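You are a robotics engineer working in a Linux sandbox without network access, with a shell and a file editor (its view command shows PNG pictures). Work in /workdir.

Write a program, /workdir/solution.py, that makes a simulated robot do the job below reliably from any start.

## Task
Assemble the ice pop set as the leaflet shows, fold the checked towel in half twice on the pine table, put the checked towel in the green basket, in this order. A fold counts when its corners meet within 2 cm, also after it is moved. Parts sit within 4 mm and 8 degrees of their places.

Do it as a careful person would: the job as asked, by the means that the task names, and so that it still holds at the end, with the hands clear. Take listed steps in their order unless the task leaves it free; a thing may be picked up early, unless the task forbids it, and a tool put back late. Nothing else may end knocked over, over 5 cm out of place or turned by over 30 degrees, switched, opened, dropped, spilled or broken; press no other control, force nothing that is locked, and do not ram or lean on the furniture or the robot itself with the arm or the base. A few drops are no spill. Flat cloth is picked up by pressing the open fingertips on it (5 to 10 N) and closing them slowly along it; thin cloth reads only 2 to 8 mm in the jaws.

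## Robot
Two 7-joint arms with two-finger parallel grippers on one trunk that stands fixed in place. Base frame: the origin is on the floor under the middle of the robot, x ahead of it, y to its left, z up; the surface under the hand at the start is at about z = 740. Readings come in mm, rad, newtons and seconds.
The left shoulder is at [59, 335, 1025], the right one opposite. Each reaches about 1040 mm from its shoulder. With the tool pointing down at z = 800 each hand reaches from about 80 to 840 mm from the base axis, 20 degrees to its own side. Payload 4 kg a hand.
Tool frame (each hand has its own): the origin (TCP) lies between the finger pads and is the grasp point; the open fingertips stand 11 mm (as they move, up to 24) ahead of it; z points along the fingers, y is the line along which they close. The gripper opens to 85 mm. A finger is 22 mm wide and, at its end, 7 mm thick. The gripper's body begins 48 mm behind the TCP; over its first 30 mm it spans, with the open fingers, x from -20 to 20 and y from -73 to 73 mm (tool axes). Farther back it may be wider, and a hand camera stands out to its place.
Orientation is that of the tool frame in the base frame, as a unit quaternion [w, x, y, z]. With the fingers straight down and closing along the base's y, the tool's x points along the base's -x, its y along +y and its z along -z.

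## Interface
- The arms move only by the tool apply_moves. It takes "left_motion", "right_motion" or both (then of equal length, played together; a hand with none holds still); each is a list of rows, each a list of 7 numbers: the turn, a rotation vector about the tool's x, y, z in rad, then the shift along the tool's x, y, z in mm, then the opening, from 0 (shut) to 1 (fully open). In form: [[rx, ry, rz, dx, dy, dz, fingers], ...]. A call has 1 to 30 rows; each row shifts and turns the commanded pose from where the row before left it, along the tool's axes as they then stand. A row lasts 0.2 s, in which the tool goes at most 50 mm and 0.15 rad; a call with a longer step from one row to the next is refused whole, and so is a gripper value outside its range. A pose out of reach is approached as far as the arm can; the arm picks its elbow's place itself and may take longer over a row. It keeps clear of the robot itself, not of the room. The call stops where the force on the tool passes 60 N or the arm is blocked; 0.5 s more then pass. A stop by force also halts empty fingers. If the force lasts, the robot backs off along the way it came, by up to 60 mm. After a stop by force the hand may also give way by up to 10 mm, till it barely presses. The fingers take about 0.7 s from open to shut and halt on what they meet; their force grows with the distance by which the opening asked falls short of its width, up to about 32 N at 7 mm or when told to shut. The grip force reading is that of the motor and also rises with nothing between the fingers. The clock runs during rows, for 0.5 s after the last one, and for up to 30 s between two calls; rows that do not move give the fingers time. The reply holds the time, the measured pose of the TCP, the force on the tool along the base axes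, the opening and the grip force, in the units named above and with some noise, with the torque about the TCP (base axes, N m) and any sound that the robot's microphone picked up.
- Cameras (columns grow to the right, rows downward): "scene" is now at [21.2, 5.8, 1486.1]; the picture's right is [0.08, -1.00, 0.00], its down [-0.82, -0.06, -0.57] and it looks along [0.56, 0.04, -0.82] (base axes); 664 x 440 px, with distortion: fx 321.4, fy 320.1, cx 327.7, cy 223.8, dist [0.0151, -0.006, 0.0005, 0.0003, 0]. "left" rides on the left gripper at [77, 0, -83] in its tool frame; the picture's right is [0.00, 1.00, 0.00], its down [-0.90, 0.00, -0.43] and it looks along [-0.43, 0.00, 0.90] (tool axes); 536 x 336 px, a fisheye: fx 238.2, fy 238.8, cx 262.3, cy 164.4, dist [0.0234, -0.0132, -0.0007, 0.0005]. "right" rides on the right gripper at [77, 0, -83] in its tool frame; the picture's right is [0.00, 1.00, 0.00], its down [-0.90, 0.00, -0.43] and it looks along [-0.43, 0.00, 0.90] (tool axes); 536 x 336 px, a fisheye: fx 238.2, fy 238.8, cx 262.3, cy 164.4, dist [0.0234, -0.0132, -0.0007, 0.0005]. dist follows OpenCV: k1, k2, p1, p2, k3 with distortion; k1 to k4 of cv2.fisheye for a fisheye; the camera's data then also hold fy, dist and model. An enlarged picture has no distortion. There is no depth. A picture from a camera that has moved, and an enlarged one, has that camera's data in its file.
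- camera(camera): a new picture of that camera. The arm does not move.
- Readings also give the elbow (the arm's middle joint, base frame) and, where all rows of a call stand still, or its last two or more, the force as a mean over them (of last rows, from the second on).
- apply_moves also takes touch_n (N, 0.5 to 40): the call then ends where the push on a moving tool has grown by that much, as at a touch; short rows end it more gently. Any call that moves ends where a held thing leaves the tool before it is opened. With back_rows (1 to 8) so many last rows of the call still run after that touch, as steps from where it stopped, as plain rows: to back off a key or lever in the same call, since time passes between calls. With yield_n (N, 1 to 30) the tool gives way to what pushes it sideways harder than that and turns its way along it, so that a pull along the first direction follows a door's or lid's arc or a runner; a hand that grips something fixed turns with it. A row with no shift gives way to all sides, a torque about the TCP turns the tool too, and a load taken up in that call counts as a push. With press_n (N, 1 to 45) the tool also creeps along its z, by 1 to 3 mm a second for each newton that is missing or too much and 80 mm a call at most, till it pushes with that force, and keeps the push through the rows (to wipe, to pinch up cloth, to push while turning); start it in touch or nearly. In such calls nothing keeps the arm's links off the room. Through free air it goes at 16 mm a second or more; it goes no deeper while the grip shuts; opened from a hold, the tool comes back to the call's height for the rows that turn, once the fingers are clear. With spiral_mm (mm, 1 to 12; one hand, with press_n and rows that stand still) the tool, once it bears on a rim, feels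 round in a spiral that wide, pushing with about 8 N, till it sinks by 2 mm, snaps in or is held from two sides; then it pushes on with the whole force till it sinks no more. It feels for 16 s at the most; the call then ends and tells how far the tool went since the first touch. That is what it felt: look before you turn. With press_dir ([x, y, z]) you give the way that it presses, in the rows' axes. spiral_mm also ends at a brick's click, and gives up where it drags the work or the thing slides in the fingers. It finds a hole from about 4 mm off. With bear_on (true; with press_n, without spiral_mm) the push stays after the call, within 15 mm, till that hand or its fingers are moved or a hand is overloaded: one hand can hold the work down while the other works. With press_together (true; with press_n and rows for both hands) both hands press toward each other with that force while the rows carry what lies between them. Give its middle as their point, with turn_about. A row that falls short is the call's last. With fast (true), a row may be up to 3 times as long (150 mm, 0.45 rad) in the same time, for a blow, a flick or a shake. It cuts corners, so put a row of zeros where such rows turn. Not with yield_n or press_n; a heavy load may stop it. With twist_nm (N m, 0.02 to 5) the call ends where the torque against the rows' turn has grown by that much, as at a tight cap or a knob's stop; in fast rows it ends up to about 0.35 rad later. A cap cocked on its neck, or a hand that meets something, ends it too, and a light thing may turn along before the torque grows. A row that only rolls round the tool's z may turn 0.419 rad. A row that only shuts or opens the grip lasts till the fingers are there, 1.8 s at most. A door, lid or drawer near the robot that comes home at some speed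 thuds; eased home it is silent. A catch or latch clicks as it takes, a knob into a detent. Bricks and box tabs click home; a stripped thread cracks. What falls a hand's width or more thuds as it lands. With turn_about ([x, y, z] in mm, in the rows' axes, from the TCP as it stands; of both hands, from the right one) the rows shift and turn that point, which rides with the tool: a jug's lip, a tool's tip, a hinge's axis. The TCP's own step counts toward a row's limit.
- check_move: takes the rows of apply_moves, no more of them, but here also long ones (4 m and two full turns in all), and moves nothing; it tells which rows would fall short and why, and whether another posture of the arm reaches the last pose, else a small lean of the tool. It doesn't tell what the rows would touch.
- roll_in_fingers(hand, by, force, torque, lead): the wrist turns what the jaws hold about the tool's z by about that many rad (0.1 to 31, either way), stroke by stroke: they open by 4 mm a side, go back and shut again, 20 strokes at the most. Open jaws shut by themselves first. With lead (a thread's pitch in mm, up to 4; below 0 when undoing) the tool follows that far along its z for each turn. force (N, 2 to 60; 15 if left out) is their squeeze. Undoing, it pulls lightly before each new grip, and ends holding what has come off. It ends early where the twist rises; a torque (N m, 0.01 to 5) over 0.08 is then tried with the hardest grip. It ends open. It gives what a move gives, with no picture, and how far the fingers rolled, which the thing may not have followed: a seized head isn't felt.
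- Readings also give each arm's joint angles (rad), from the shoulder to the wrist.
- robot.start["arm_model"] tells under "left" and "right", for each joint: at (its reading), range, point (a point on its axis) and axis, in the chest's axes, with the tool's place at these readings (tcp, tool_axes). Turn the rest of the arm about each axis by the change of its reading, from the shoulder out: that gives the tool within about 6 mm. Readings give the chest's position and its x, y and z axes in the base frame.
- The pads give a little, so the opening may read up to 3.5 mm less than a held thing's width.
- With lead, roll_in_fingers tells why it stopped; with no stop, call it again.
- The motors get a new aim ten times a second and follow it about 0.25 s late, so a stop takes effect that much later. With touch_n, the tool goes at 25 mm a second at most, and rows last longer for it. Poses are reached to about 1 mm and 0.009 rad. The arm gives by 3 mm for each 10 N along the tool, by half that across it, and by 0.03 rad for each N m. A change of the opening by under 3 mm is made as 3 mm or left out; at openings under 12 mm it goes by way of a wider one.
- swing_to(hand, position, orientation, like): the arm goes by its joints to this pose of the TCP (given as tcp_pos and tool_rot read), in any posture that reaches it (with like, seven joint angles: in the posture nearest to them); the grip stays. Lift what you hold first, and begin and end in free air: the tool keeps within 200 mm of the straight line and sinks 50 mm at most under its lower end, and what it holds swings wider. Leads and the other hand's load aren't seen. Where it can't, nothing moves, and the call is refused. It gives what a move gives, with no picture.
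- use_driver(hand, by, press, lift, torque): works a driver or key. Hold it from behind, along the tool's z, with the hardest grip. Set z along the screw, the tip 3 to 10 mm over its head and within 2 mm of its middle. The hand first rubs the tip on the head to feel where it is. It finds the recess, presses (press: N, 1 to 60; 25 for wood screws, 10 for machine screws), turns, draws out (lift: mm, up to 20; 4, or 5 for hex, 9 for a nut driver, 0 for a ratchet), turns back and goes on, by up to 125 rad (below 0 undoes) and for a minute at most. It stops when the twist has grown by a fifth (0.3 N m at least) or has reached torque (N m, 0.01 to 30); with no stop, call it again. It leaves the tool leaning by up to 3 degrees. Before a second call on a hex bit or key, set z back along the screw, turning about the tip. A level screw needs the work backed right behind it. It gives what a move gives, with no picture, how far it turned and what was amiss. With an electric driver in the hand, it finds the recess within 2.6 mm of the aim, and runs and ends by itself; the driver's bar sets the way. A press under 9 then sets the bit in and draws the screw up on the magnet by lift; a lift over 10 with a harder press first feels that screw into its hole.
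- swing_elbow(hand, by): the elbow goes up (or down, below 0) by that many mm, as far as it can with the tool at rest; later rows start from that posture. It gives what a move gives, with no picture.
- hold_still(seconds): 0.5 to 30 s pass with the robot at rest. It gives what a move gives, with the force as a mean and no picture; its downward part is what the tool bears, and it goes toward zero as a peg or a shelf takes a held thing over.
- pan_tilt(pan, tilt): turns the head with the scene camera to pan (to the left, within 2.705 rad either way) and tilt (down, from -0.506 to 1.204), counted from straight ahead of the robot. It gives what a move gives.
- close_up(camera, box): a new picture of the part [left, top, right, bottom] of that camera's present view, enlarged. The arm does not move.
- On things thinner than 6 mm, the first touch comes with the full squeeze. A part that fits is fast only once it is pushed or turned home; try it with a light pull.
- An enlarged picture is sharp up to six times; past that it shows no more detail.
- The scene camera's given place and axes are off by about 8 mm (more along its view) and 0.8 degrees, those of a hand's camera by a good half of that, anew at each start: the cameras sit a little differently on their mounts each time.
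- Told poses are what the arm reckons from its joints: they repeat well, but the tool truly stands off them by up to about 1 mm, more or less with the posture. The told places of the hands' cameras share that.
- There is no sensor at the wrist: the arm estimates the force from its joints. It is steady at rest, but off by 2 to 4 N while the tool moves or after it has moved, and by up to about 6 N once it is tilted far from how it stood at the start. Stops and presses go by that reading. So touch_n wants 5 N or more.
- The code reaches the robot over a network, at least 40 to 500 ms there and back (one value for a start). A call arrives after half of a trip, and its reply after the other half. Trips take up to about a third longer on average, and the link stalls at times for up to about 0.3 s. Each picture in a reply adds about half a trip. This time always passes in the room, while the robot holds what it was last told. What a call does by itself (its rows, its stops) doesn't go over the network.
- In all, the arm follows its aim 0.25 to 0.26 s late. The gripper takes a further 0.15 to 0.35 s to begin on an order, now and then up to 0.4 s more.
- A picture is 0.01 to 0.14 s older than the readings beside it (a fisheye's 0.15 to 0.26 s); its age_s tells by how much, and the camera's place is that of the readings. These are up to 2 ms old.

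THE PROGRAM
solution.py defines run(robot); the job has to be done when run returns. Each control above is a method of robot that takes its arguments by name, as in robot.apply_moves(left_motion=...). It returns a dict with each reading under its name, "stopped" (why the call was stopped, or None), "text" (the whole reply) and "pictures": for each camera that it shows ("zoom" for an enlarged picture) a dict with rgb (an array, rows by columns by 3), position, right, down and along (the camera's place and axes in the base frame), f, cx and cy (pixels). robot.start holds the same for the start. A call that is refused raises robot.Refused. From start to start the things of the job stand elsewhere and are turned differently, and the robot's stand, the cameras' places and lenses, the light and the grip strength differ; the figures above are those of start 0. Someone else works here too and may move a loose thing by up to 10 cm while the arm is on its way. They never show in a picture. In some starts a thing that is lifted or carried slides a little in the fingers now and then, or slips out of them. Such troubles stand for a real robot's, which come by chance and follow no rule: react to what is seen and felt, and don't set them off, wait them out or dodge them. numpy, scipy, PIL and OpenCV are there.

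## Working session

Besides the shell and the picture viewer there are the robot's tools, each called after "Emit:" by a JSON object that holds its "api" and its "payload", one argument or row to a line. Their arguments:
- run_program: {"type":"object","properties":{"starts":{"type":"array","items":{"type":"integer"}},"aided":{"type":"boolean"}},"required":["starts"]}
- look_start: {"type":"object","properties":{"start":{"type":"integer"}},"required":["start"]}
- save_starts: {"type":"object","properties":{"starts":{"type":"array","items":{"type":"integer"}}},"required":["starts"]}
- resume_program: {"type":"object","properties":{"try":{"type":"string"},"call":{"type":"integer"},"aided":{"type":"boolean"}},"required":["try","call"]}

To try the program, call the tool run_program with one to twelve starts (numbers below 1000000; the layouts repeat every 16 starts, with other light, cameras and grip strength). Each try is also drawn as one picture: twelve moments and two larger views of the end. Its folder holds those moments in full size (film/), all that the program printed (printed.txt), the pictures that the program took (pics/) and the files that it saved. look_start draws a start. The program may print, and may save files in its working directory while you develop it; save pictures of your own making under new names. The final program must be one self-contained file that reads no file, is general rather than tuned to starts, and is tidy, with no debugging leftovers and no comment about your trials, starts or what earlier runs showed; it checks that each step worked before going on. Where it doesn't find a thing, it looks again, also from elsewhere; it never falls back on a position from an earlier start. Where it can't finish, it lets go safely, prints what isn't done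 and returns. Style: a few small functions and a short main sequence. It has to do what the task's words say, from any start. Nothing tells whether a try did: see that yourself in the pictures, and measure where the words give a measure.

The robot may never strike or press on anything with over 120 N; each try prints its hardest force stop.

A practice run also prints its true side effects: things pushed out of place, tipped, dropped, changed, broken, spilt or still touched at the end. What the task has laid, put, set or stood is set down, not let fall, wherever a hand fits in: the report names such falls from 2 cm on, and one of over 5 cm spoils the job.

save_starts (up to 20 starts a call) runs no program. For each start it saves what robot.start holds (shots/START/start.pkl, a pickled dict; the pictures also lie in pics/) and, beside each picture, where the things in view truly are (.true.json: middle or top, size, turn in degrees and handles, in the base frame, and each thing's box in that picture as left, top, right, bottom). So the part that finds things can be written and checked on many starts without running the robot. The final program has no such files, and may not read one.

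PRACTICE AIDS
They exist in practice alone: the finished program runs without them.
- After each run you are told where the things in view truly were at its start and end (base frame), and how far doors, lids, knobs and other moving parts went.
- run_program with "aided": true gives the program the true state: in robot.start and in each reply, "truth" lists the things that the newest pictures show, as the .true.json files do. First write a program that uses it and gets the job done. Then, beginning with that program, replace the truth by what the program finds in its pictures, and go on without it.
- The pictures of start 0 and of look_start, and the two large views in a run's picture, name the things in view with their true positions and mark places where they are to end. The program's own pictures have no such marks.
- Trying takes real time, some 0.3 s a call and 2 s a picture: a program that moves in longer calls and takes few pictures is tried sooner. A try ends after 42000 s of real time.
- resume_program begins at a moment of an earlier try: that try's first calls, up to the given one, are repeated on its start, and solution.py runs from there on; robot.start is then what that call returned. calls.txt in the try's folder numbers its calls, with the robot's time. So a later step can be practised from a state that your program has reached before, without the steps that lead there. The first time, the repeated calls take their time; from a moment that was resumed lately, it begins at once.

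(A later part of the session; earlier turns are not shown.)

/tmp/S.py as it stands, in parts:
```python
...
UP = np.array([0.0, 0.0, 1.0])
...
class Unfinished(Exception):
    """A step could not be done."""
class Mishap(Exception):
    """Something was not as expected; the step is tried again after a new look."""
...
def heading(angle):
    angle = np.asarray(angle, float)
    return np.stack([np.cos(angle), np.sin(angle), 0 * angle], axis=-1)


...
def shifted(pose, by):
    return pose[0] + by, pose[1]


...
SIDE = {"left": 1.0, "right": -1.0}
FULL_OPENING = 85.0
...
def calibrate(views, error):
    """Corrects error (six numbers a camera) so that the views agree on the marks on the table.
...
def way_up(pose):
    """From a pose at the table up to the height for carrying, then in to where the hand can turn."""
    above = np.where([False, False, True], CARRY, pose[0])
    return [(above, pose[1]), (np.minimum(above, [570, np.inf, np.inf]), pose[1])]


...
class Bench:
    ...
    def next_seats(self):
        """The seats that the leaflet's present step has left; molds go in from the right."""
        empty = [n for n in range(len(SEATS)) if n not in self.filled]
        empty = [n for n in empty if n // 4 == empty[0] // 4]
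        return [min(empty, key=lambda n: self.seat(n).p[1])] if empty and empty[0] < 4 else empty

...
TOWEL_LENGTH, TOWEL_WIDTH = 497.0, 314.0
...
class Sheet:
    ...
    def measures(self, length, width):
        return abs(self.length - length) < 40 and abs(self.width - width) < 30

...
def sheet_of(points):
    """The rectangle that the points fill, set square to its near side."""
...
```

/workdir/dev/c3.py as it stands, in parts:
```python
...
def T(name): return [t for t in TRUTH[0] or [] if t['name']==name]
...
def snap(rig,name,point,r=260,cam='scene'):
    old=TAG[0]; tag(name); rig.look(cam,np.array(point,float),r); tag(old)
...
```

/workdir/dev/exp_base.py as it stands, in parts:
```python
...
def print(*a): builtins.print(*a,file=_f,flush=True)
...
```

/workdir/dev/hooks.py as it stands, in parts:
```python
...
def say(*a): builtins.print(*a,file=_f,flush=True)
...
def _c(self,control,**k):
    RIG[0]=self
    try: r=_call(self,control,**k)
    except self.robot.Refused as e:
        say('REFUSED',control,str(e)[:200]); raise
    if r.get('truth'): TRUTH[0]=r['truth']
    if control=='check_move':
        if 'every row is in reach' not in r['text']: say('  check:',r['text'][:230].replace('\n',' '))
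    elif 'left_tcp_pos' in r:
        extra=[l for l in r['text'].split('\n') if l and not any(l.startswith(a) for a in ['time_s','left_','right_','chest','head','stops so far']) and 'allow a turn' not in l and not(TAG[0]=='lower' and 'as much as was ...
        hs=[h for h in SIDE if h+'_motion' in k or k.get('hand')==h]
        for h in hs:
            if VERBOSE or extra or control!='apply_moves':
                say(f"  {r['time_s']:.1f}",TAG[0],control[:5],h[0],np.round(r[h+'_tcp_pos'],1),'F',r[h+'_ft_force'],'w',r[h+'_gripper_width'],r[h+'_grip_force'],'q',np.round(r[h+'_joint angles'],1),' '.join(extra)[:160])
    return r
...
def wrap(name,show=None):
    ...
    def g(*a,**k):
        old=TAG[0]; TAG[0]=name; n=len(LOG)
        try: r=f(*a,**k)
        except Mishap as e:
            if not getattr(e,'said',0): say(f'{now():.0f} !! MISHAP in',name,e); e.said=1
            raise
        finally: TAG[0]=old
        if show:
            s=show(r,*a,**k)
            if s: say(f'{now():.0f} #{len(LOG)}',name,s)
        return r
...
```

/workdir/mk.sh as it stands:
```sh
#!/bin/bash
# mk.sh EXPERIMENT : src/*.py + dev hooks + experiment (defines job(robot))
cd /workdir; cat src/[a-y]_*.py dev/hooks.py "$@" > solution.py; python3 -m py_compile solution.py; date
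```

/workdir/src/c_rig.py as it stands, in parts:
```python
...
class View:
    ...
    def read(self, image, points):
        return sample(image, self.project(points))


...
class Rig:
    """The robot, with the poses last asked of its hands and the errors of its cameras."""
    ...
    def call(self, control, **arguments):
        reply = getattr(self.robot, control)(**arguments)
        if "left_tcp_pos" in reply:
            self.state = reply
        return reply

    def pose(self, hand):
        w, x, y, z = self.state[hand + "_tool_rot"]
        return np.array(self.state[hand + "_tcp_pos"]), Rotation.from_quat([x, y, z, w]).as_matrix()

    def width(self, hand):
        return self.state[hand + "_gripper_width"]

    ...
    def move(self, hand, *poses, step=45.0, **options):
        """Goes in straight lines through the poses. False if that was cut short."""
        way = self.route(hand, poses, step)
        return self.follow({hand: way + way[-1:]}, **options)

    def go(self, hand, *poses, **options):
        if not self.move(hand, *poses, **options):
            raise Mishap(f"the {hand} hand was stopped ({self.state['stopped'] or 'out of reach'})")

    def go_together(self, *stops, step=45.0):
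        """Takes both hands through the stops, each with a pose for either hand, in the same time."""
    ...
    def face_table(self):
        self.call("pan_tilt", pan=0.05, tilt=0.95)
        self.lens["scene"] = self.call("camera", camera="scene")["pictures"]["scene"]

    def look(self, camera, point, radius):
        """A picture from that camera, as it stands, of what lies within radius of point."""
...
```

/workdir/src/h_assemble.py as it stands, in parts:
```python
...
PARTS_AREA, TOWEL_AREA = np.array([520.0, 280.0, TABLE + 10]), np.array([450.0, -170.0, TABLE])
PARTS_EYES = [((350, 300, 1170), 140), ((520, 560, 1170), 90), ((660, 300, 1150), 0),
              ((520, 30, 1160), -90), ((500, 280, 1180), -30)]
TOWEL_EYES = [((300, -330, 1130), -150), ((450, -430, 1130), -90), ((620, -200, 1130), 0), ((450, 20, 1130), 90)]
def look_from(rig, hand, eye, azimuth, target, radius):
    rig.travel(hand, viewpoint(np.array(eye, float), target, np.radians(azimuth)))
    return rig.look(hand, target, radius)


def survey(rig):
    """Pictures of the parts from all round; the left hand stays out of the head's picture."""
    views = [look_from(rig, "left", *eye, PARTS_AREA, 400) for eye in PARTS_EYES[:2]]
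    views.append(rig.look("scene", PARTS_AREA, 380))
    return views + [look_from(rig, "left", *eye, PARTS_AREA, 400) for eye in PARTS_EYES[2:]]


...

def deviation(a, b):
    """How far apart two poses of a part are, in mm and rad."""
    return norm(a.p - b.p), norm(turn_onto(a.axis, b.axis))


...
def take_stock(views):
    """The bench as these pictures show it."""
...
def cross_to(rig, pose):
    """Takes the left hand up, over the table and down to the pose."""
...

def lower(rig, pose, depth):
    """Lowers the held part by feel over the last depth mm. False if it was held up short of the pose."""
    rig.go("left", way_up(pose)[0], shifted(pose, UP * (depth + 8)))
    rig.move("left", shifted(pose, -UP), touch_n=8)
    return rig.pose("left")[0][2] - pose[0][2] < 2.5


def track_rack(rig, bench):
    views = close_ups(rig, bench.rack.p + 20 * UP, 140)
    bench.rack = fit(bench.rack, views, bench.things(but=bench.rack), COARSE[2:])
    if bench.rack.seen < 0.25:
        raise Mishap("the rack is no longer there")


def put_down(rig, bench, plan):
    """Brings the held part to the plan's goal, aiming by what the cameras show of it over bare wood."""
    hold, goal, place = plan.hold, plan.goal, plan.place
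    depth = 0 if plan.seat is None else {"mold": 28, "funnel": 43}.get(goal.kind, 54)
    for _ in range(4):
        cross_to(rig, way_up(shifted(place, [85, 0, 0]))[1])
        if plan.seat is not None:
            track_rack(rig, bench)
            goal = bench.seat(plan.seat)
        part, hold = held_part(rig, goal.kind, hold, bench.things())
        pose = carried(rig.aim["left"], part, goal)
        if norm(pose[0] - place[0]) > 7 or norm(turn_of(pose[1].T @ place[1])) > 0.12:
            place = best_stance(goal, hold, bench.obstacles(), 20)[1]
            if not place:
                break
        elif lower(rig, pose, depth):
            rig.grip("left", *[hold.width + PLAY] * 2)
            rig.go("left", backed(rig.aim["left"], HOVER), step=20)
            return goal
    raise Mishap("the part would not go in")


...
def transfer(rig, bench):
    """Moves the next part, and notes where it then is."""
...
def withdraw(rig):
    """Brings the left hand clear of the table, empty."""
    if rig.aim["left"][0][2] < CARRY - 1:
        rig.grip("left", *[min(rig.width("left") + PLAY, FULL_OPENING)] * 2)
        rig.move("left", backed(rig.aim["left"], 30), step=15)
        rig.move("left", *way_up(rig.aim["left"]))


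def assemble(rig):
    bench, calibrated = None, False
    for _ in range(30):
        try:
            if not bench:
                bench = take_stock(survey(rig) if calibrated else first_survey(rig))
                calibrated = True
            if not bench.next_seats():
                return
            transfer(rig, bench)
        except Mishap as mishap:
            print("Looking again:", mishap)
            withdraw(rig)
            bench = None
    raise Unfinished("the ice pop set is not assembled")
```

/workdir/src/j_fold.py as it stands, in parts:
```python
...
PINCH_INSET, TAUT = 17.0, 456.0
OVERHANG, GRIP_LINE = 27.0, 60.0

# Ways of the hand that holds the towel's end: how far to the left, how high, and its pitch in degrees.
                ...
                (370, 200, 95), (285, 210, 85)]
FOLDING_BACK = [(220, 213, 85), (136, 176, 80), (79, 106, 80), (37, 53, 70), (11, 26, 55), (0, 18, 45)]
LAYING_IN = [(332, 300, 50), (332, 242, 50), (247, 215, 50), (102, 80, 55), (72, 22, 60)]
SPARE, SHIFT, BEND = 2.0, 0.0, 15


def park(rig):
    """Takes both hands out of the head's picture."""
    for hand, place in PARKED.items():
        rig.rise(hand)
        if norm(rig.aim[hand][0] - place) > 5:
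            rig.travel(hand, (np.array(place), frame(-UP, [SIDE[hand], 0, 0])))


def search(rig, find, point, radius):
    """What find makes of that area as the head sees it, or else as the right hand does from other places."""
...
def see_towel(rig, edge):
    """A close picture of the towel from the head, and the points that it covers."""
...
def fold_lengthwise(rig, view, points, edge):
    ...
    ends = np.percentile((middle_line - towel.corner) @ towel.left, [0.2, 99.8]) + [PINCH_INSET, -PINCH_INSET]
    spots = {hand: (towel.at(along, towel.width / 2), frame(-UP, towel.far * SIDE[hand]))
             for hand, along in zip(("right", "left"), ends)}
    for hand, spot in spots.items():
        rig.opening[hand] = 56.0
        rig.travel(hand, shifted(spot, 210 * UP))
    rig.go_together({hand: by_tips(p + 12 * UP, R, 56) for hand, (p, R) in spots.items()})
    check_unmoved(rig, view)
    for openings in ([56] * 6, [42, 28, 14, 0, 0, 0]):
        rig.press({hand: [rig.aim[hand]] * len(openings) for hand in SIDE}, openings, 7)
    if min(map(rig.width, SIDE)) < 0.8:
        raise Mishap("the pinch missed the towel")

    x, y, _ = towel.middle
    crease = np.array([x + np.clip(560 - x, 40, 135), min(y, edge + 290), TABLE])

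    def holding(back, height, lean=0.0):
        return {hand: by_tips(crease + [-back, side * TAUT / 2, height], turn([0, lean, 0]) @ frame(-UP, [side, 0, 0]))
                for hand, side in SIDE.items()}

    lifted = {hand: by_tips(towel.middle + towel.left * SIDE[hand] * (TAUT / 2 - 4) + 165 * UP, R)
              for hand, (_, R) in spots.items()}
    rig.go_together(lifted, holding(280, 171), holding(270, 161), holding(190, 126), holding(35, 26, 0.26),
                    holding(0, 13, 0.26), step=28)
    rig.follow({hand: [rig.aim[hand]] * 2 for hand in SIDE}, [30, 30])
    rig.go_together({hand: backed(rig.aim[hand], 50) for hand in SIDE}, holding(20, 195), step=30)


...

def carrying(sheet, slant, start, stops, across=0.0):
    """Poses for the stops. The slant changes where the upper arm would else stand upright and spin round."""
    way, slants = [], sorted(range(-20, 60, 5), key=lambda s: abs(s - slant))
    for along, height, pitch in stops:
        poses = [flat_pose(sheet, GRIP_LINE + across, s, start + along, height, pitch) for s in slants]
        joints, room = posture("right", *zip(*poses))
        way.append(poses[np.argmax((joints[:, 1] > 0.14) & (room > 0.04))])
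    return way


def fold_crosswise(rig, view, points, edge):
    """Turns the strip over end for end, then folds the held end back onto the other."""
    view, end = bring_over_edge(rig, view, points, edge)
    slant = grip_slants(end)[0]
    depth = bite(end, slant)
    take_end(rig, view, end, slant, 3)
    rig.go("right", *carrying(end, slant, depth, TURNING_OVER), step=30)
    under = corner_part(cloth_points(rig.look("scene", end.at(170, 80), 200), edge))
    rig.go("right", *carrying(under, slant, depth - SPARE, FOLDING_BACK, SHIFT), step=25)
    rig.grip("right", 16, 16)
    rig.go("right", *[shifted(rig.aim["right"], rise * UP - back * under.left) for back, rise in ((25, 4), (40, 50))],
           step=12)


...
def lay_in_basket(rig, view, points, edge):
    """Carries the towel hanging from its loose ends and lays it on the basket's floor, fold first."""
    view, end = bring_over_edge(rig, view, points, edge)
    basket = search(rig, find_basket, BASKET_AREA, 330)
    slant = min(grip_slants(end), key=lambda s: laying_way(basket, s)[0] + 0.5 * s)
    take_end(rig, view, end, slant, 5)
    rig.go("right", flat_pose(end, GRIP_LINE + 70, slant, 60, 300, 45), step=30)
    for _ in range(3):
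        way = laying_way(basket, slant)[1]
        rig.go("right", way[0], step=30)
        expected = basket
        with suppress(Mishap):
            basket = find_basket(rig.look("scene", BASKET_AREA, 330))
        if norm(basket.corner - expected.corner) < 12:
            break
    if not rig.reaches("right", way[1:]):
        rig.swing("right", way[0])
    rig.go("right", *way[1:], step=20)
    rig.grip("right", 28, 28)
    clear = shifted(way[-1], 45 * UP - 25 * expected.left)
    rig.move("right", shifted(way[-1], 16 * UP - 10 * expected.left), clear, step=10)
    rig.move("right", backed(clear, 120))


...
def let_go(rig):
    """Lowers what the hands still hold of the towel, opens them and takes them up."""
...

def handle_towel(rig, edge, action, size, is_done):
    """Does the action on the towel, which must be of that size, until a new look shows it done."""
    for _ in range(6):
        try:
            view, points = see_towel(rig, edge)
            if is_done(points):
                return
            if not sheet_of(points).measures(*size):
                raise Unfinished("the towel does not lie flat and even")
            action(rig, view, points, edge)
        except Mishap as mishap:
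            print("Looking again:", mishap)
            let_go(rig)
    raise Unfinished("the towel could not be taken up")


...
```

```bash
cd /workdir && python3 - <<'E'
import re
def sub(f,a,b):
    s=open(f).read(); assert s.count(a)==1,(f,a,s.count(a)); open(f,'w').write(s.replace(a,b))
sub('src/c_rig.py','''        reply = getattr(self.robot, control)(**arguments)
''','''        try:
            reply = getattr(self.robot, control)(**arguments)
        except self.robot.Refused as refusal:
            raise Mishap(f"{control} was refused: {refusal}") from None
''')
f='src/h_assemble.py'
s=open(f).read()
a=s.index('def survey(rig):'); b=s.index('def deviation')
s=s[:a]+'''def varied(eyes, attempt):
    """The places to look from, a little different for each attempt after the first."""
    return [(eye + 35 * bool(attempt) * heading(2.4 * attempt), azimuth) for eye, azimuth in eyes]


def survey(rig, attempt):
    """Pictures of the parts from all round; the left hand stays out of the head's picture."""
    rig.opening["left"], eyes = FULL_OPENING, varied(PARTS_EYES, attempt)
    views = [look_from(rig, "left", *eye, PARTS_AREA, 400) for eye in eyes[:2]]
    views.append(rig.look("scene", PARTS_AREA, 380))
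    return views + [look_from(rig, "left", *eye, PARTS_AREA, 400) for eye in eyes[2:]]


def first_survey(rig):
    """Looks over the whole table, corrects the cameras and leaves the right hand watching the parts."""
    rig.face_table()
    for attempt in range(4):
        with suppress(Mishap):
            look_from(rig, "left", *varied(PARTS_EYES, attempt)[0], PARTS_AREA, 400)
            extra = [look_from(rig, "right", *eye, TOWEL_AREA, 330) for eye in varied(TOWEL_EYES, attempt)]
            extra.append(look_from(rig, "right", (400, -400, 1180), -90, PARTS_AREA, 400))
            extra.append(rig.look("scene", TOWEL_AREA, 260))
            views = survey(rig, attempt)
            extra.append(look_from(rig, "left", (470, 170, 1120), 45, TOWEL_AREA + [0, 170, 0], 300))
            if calibrate(views + extra, rig.error) < 1:
                return views
    raise Unfinished("the cameras disagree")


'''+s[b:]
a=s.index('def lower('); b=s.index('def track_rack')
s=s[:a]+'''def lower(rig, pose, depth):
    """Lowers the held part by feel over the last depth mm, trying round the pose if a rim holds it up."""
    rig.go("left", way_up(pose)[0], shifted(pose, UP * (depth + 8)))
    for aside in [0 * UP, *3 * heading(np.arange(6) * 2 * np.pi / 3 + np.repeat([0, np.pi / 3], 3))]:
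        if aside.any():
            raised = UP * (rig.pose("left")[0][2] - pose[0][2] + 6)
            rig.go("left", shifted(rig.aim["left"], 6 * UP), shifted(pose, raised + aside))
        rig.move("left", shifted(pose, aside - UP), touch_n=8)
        if rig.pose("left")[0][2] - pose[0][2] < 2.5:
            return True
    return False


'''+s[b:]
s=s.replace('''    for _ in range(4):
        cross_to(rig, way_up(shifted''','''    for _ in range(3):
        cross_to(rig, way_up(shifted''')
a=s.index('def assemble(rig):')
s=s[:a]+'''def assemble(rig):
    """Seats part after part, until new pictures of the whole bench show them all in place."""
    views = first_survey(rig)
    for attempt in range(1, 16):
        try:
            bench = take_stock(views or survey(rig, attempt))
            if not bench.next_seats():
                return
            for _ in range(24):
                if bench.next_seats():
                    transfer(rig, bench)
        except Mishap as mishap:
            print("Looking again:", mishap)
        views = None
        withdraw(rig)
    raise Unfinished("a part could not be found or seated")
'''
open(f,'w').write(s)

f='src/j_fold.py'
sub(f,'''OVERHANG, GRIP_LINE = 27.0, 60.0
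''','''OVERHANG, GRIP_LINE, GRIP_PITCH = 27.0, 65.0, 15.0

# Way of the hands that hold the long crease: how far back from where it is laid, how high, and their lean.
DRAWING_OUT = [(280, 152, 0), (105, 112, 0), (60, 75, 0.1), (25, 28, 0.26), (0, 13, 0.26)]
''')
sub(f,'''FOLDING_BACK = [(220, 213, 85), (136, 176, 80), (79, 106, 80), (37, 53, 70), (11, 26, 55), (0, 18, 45)]''','''FOLDING_BACK = [(220, 213, 85), (136, 176, 80), (79, 106, 75), (37, 53, 60), (11, 28, 42), (0, 20, 30)]''')
sub(f,'SPARE, SHIFT, BEND = 2.0, 0.0, 15\n','')
s=open(f).read().replace('BEND','GRIP_PITCH').replace('depth - SPARE, FOLDING_BACK, SHIFT)','depth - 2, FOLDING_BACK)').replace('stops, across=0.0)','stops)').replace('GRIP_LINE + across, s,','GRIP_LINE, s,')
open(f,'w').write(s)
sub(f,'''    for openings in ([56] * 6, [42, 28, 14, 0, 0, 0]):''','''    for openings in ([56] * 9, [42, 28, 14, 0, 0, 0]):''')
sub(f,'''    if min(map(rig.width, SIDE)) < 0.8:''','''    if not all(0.8 < rig.width(hand) < 9 for hand in SIDE):''')
sub(f,'''    rig.go_together(lifted, holding(280, 171), holding(270, 161), holding(190, 126), holding(35, 26, 0.26),
                    holding(0, 13, 0.26), step=28)
''','''    rig.go_together(lifted, holding(DRAWING_OUT[0][0], 171), step=28)
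    rig.go_together(*[holding(*stop) for stop in DRAWING_OUT], step=28)
''')
s=open(f).read()
a=s.index('def handle_towel')
s=s[:a]+'''@cache
def table_edge(rig):
    park(rig)
    return search(rig, find_edge, TOWEL_AREA - [0, 200, 0], 400)


def handle_towel(rig, action, size, is_done):
    """Does the action on the towel, which must be of that size, until a new look shows it done."""
    for _ in range(6):
        try:
            edge = table_edge(rig)
            view, points = see_towel(rig, edge)
            if is_done(points):
                return
            if not sheet_of(points).measures(*size):
                raise Unfinished("the towel does not lie flat and even")
            action(rig, view, points, edge)
        except Mishap as mishap:
            print("Looking again:", mishap)
            let_go(rig)
    raise Unfinished("the towel could not be taken up")


FLAT, STRIP, QUARTER = [(TOWEL_LENGTH / a - 12, TOWEL_WIDTH / b) for a, b in ((1, 1), (1, 2), (2, 2))]


def fold_twice(rig):
    handle_towel(rig, fold_lengthwise, FLAT, lambda points: sheet_of(points).measures(*STRIP))
    handle_towel(rig, fold_crosswise, STRIP, lambda points: sheet_of(points).measures(*QUARTER))


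def stow(rig):
    handle_towel(rig, lay_in_basket, QUARTER, partial(is_in_basket, rig))
'''
open(f,'w').write(s)
open('src/z_main.py','w').write('''

# ---------------------------------------------------------------- the job

def run(robot):
    rig = Rig(robot)
    steps = {"assemble the ice pop set": assemble, "fold the towel twice": fold_twice,
             "put the towel in the basket": stow}
    for number, step in enumerate(steps.values()):
        try:
            step(rig)
        except (Unfinished, Mishap) as reason:
            with suppress(Mishap):
                (withdraw if step is assemble else let_go)(rig)
            print(f"Not done ({reason}):", "; ".join(list(steps)[number:]))
            return
    print("The set is assembled and the folded towel lies in the basket.")
''')
E
cat > dev/v2.py <<'E'
_gt=Rig.go_together
def _gt2(self,*stops,**k):
    if TAG[0]=='fold_lengthwise' and len(stops)==len(DRAWING_OUT):
        snap(self,'hang',self.aim['left'][0]-[0,228,100],280)
        C=np.array(T('checked towel')[0]['own_corners']) if T('checked towel') else None
        if C is not None: say('  hang',(C-[self.aim['left'][0][0],0,740])[:,[0,2]].round().astype(int).tolist())
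    return _gt(self,*stops,**k)
Rig.go_together=_gt2
def job(robot):
    rig=Rig(robot)
    assemble(rig); fold_twice(rig); stow(rig)
E
python3 - <<'E'
s=open('/workdir/dev/hooks.py').read()
s=s.replace("except self.robot.Refused as e:\n        say('REFUSED'","except Mishap as e:\n        say('REFUSED'")
open('/workdir/dev/hooks.py','w').write(s)
E
./mk.sh dev/c3.py dev/v2.py; sed -n '/^def fold_lengthwise/,/^def drag/p' src/j_fold.py
```

```text
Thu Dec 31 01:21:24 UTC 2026
def fold_lengthwise(rig, view, points, edge):
    """Pinches both ends of the middle line, lifts it so that the halves hang, and draws them out flat."""
    towel = sheet_of(points)
    middle_line = points[abs((points - towel.middle) @ towel.far) < 12]
    ends = np.percentile((middle_line - towel.corner) @ towel.left, [0.2, 99.8]) + [PINCH_INSET, -PINCH_INSET]
    spots = {hand: (towel.at(along, towel.width / 2), frame(-UP, towel.far * SIDE[hand]))
             for hand, along in zip(("right", "left"), ends)}
    for hand, spot in spots.items():
        rig.opening[hand] = 56.0
        rig.travel(hand, shifted(spot, 210 * UP))
    rig.go_together({hand: by_tips(p + 12 * UP, R, 56) for hand, (p, R) in spots.items()})
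    check_unmoved(rig, view)
    for openings in ([56] * 9, [42, 28, 14, 0, 0, 0]):
        rig.press({hand: [rig.aim[hand]] * len(openings) for hand in SIDE}, openings, 7)
    if not all(0.8 < rig.width(hand) < 9 for hand in SIDE):
        raise Mishap("the pinch missed the towel")

    x, y, _ = towel.middle
    crease = np.array([x + np.clip(560 - x, 40, 135), min(y, edge + 290), TABLE])

    def holding(back, height, lean=0.0):
        return {hand: by_tips(crease + [-back, side * TAUT / 2, height], turn([0, lean, 0]) @ frame(-UP, [side, 0, 0]))
                for hand, side in SIDE.items()}

    lifted = {hand: by_tips(towel.middle + towel.left * SIDE[hand] * (TAUT / 2 - 4) + 165 * UP, R)
              for hand, (_, R) in spots.items()}
    rig.go_together(lifted, holding(DRAWING_OUT[0][0], 171), step=28)
    rig.go_together(*[holding(*stop) for stop in DRAWING_OUT], step=28)
    rig.follow({hand: [rig.aim[hand]] * 2 for hand in SIDE}, [30, 30])
    rig.go_together({hand: backed(rig.aim[hand], 50) for hand in SIDE}, holding(20, 195), step=30)


def drag(rig, view, towel, y):
```

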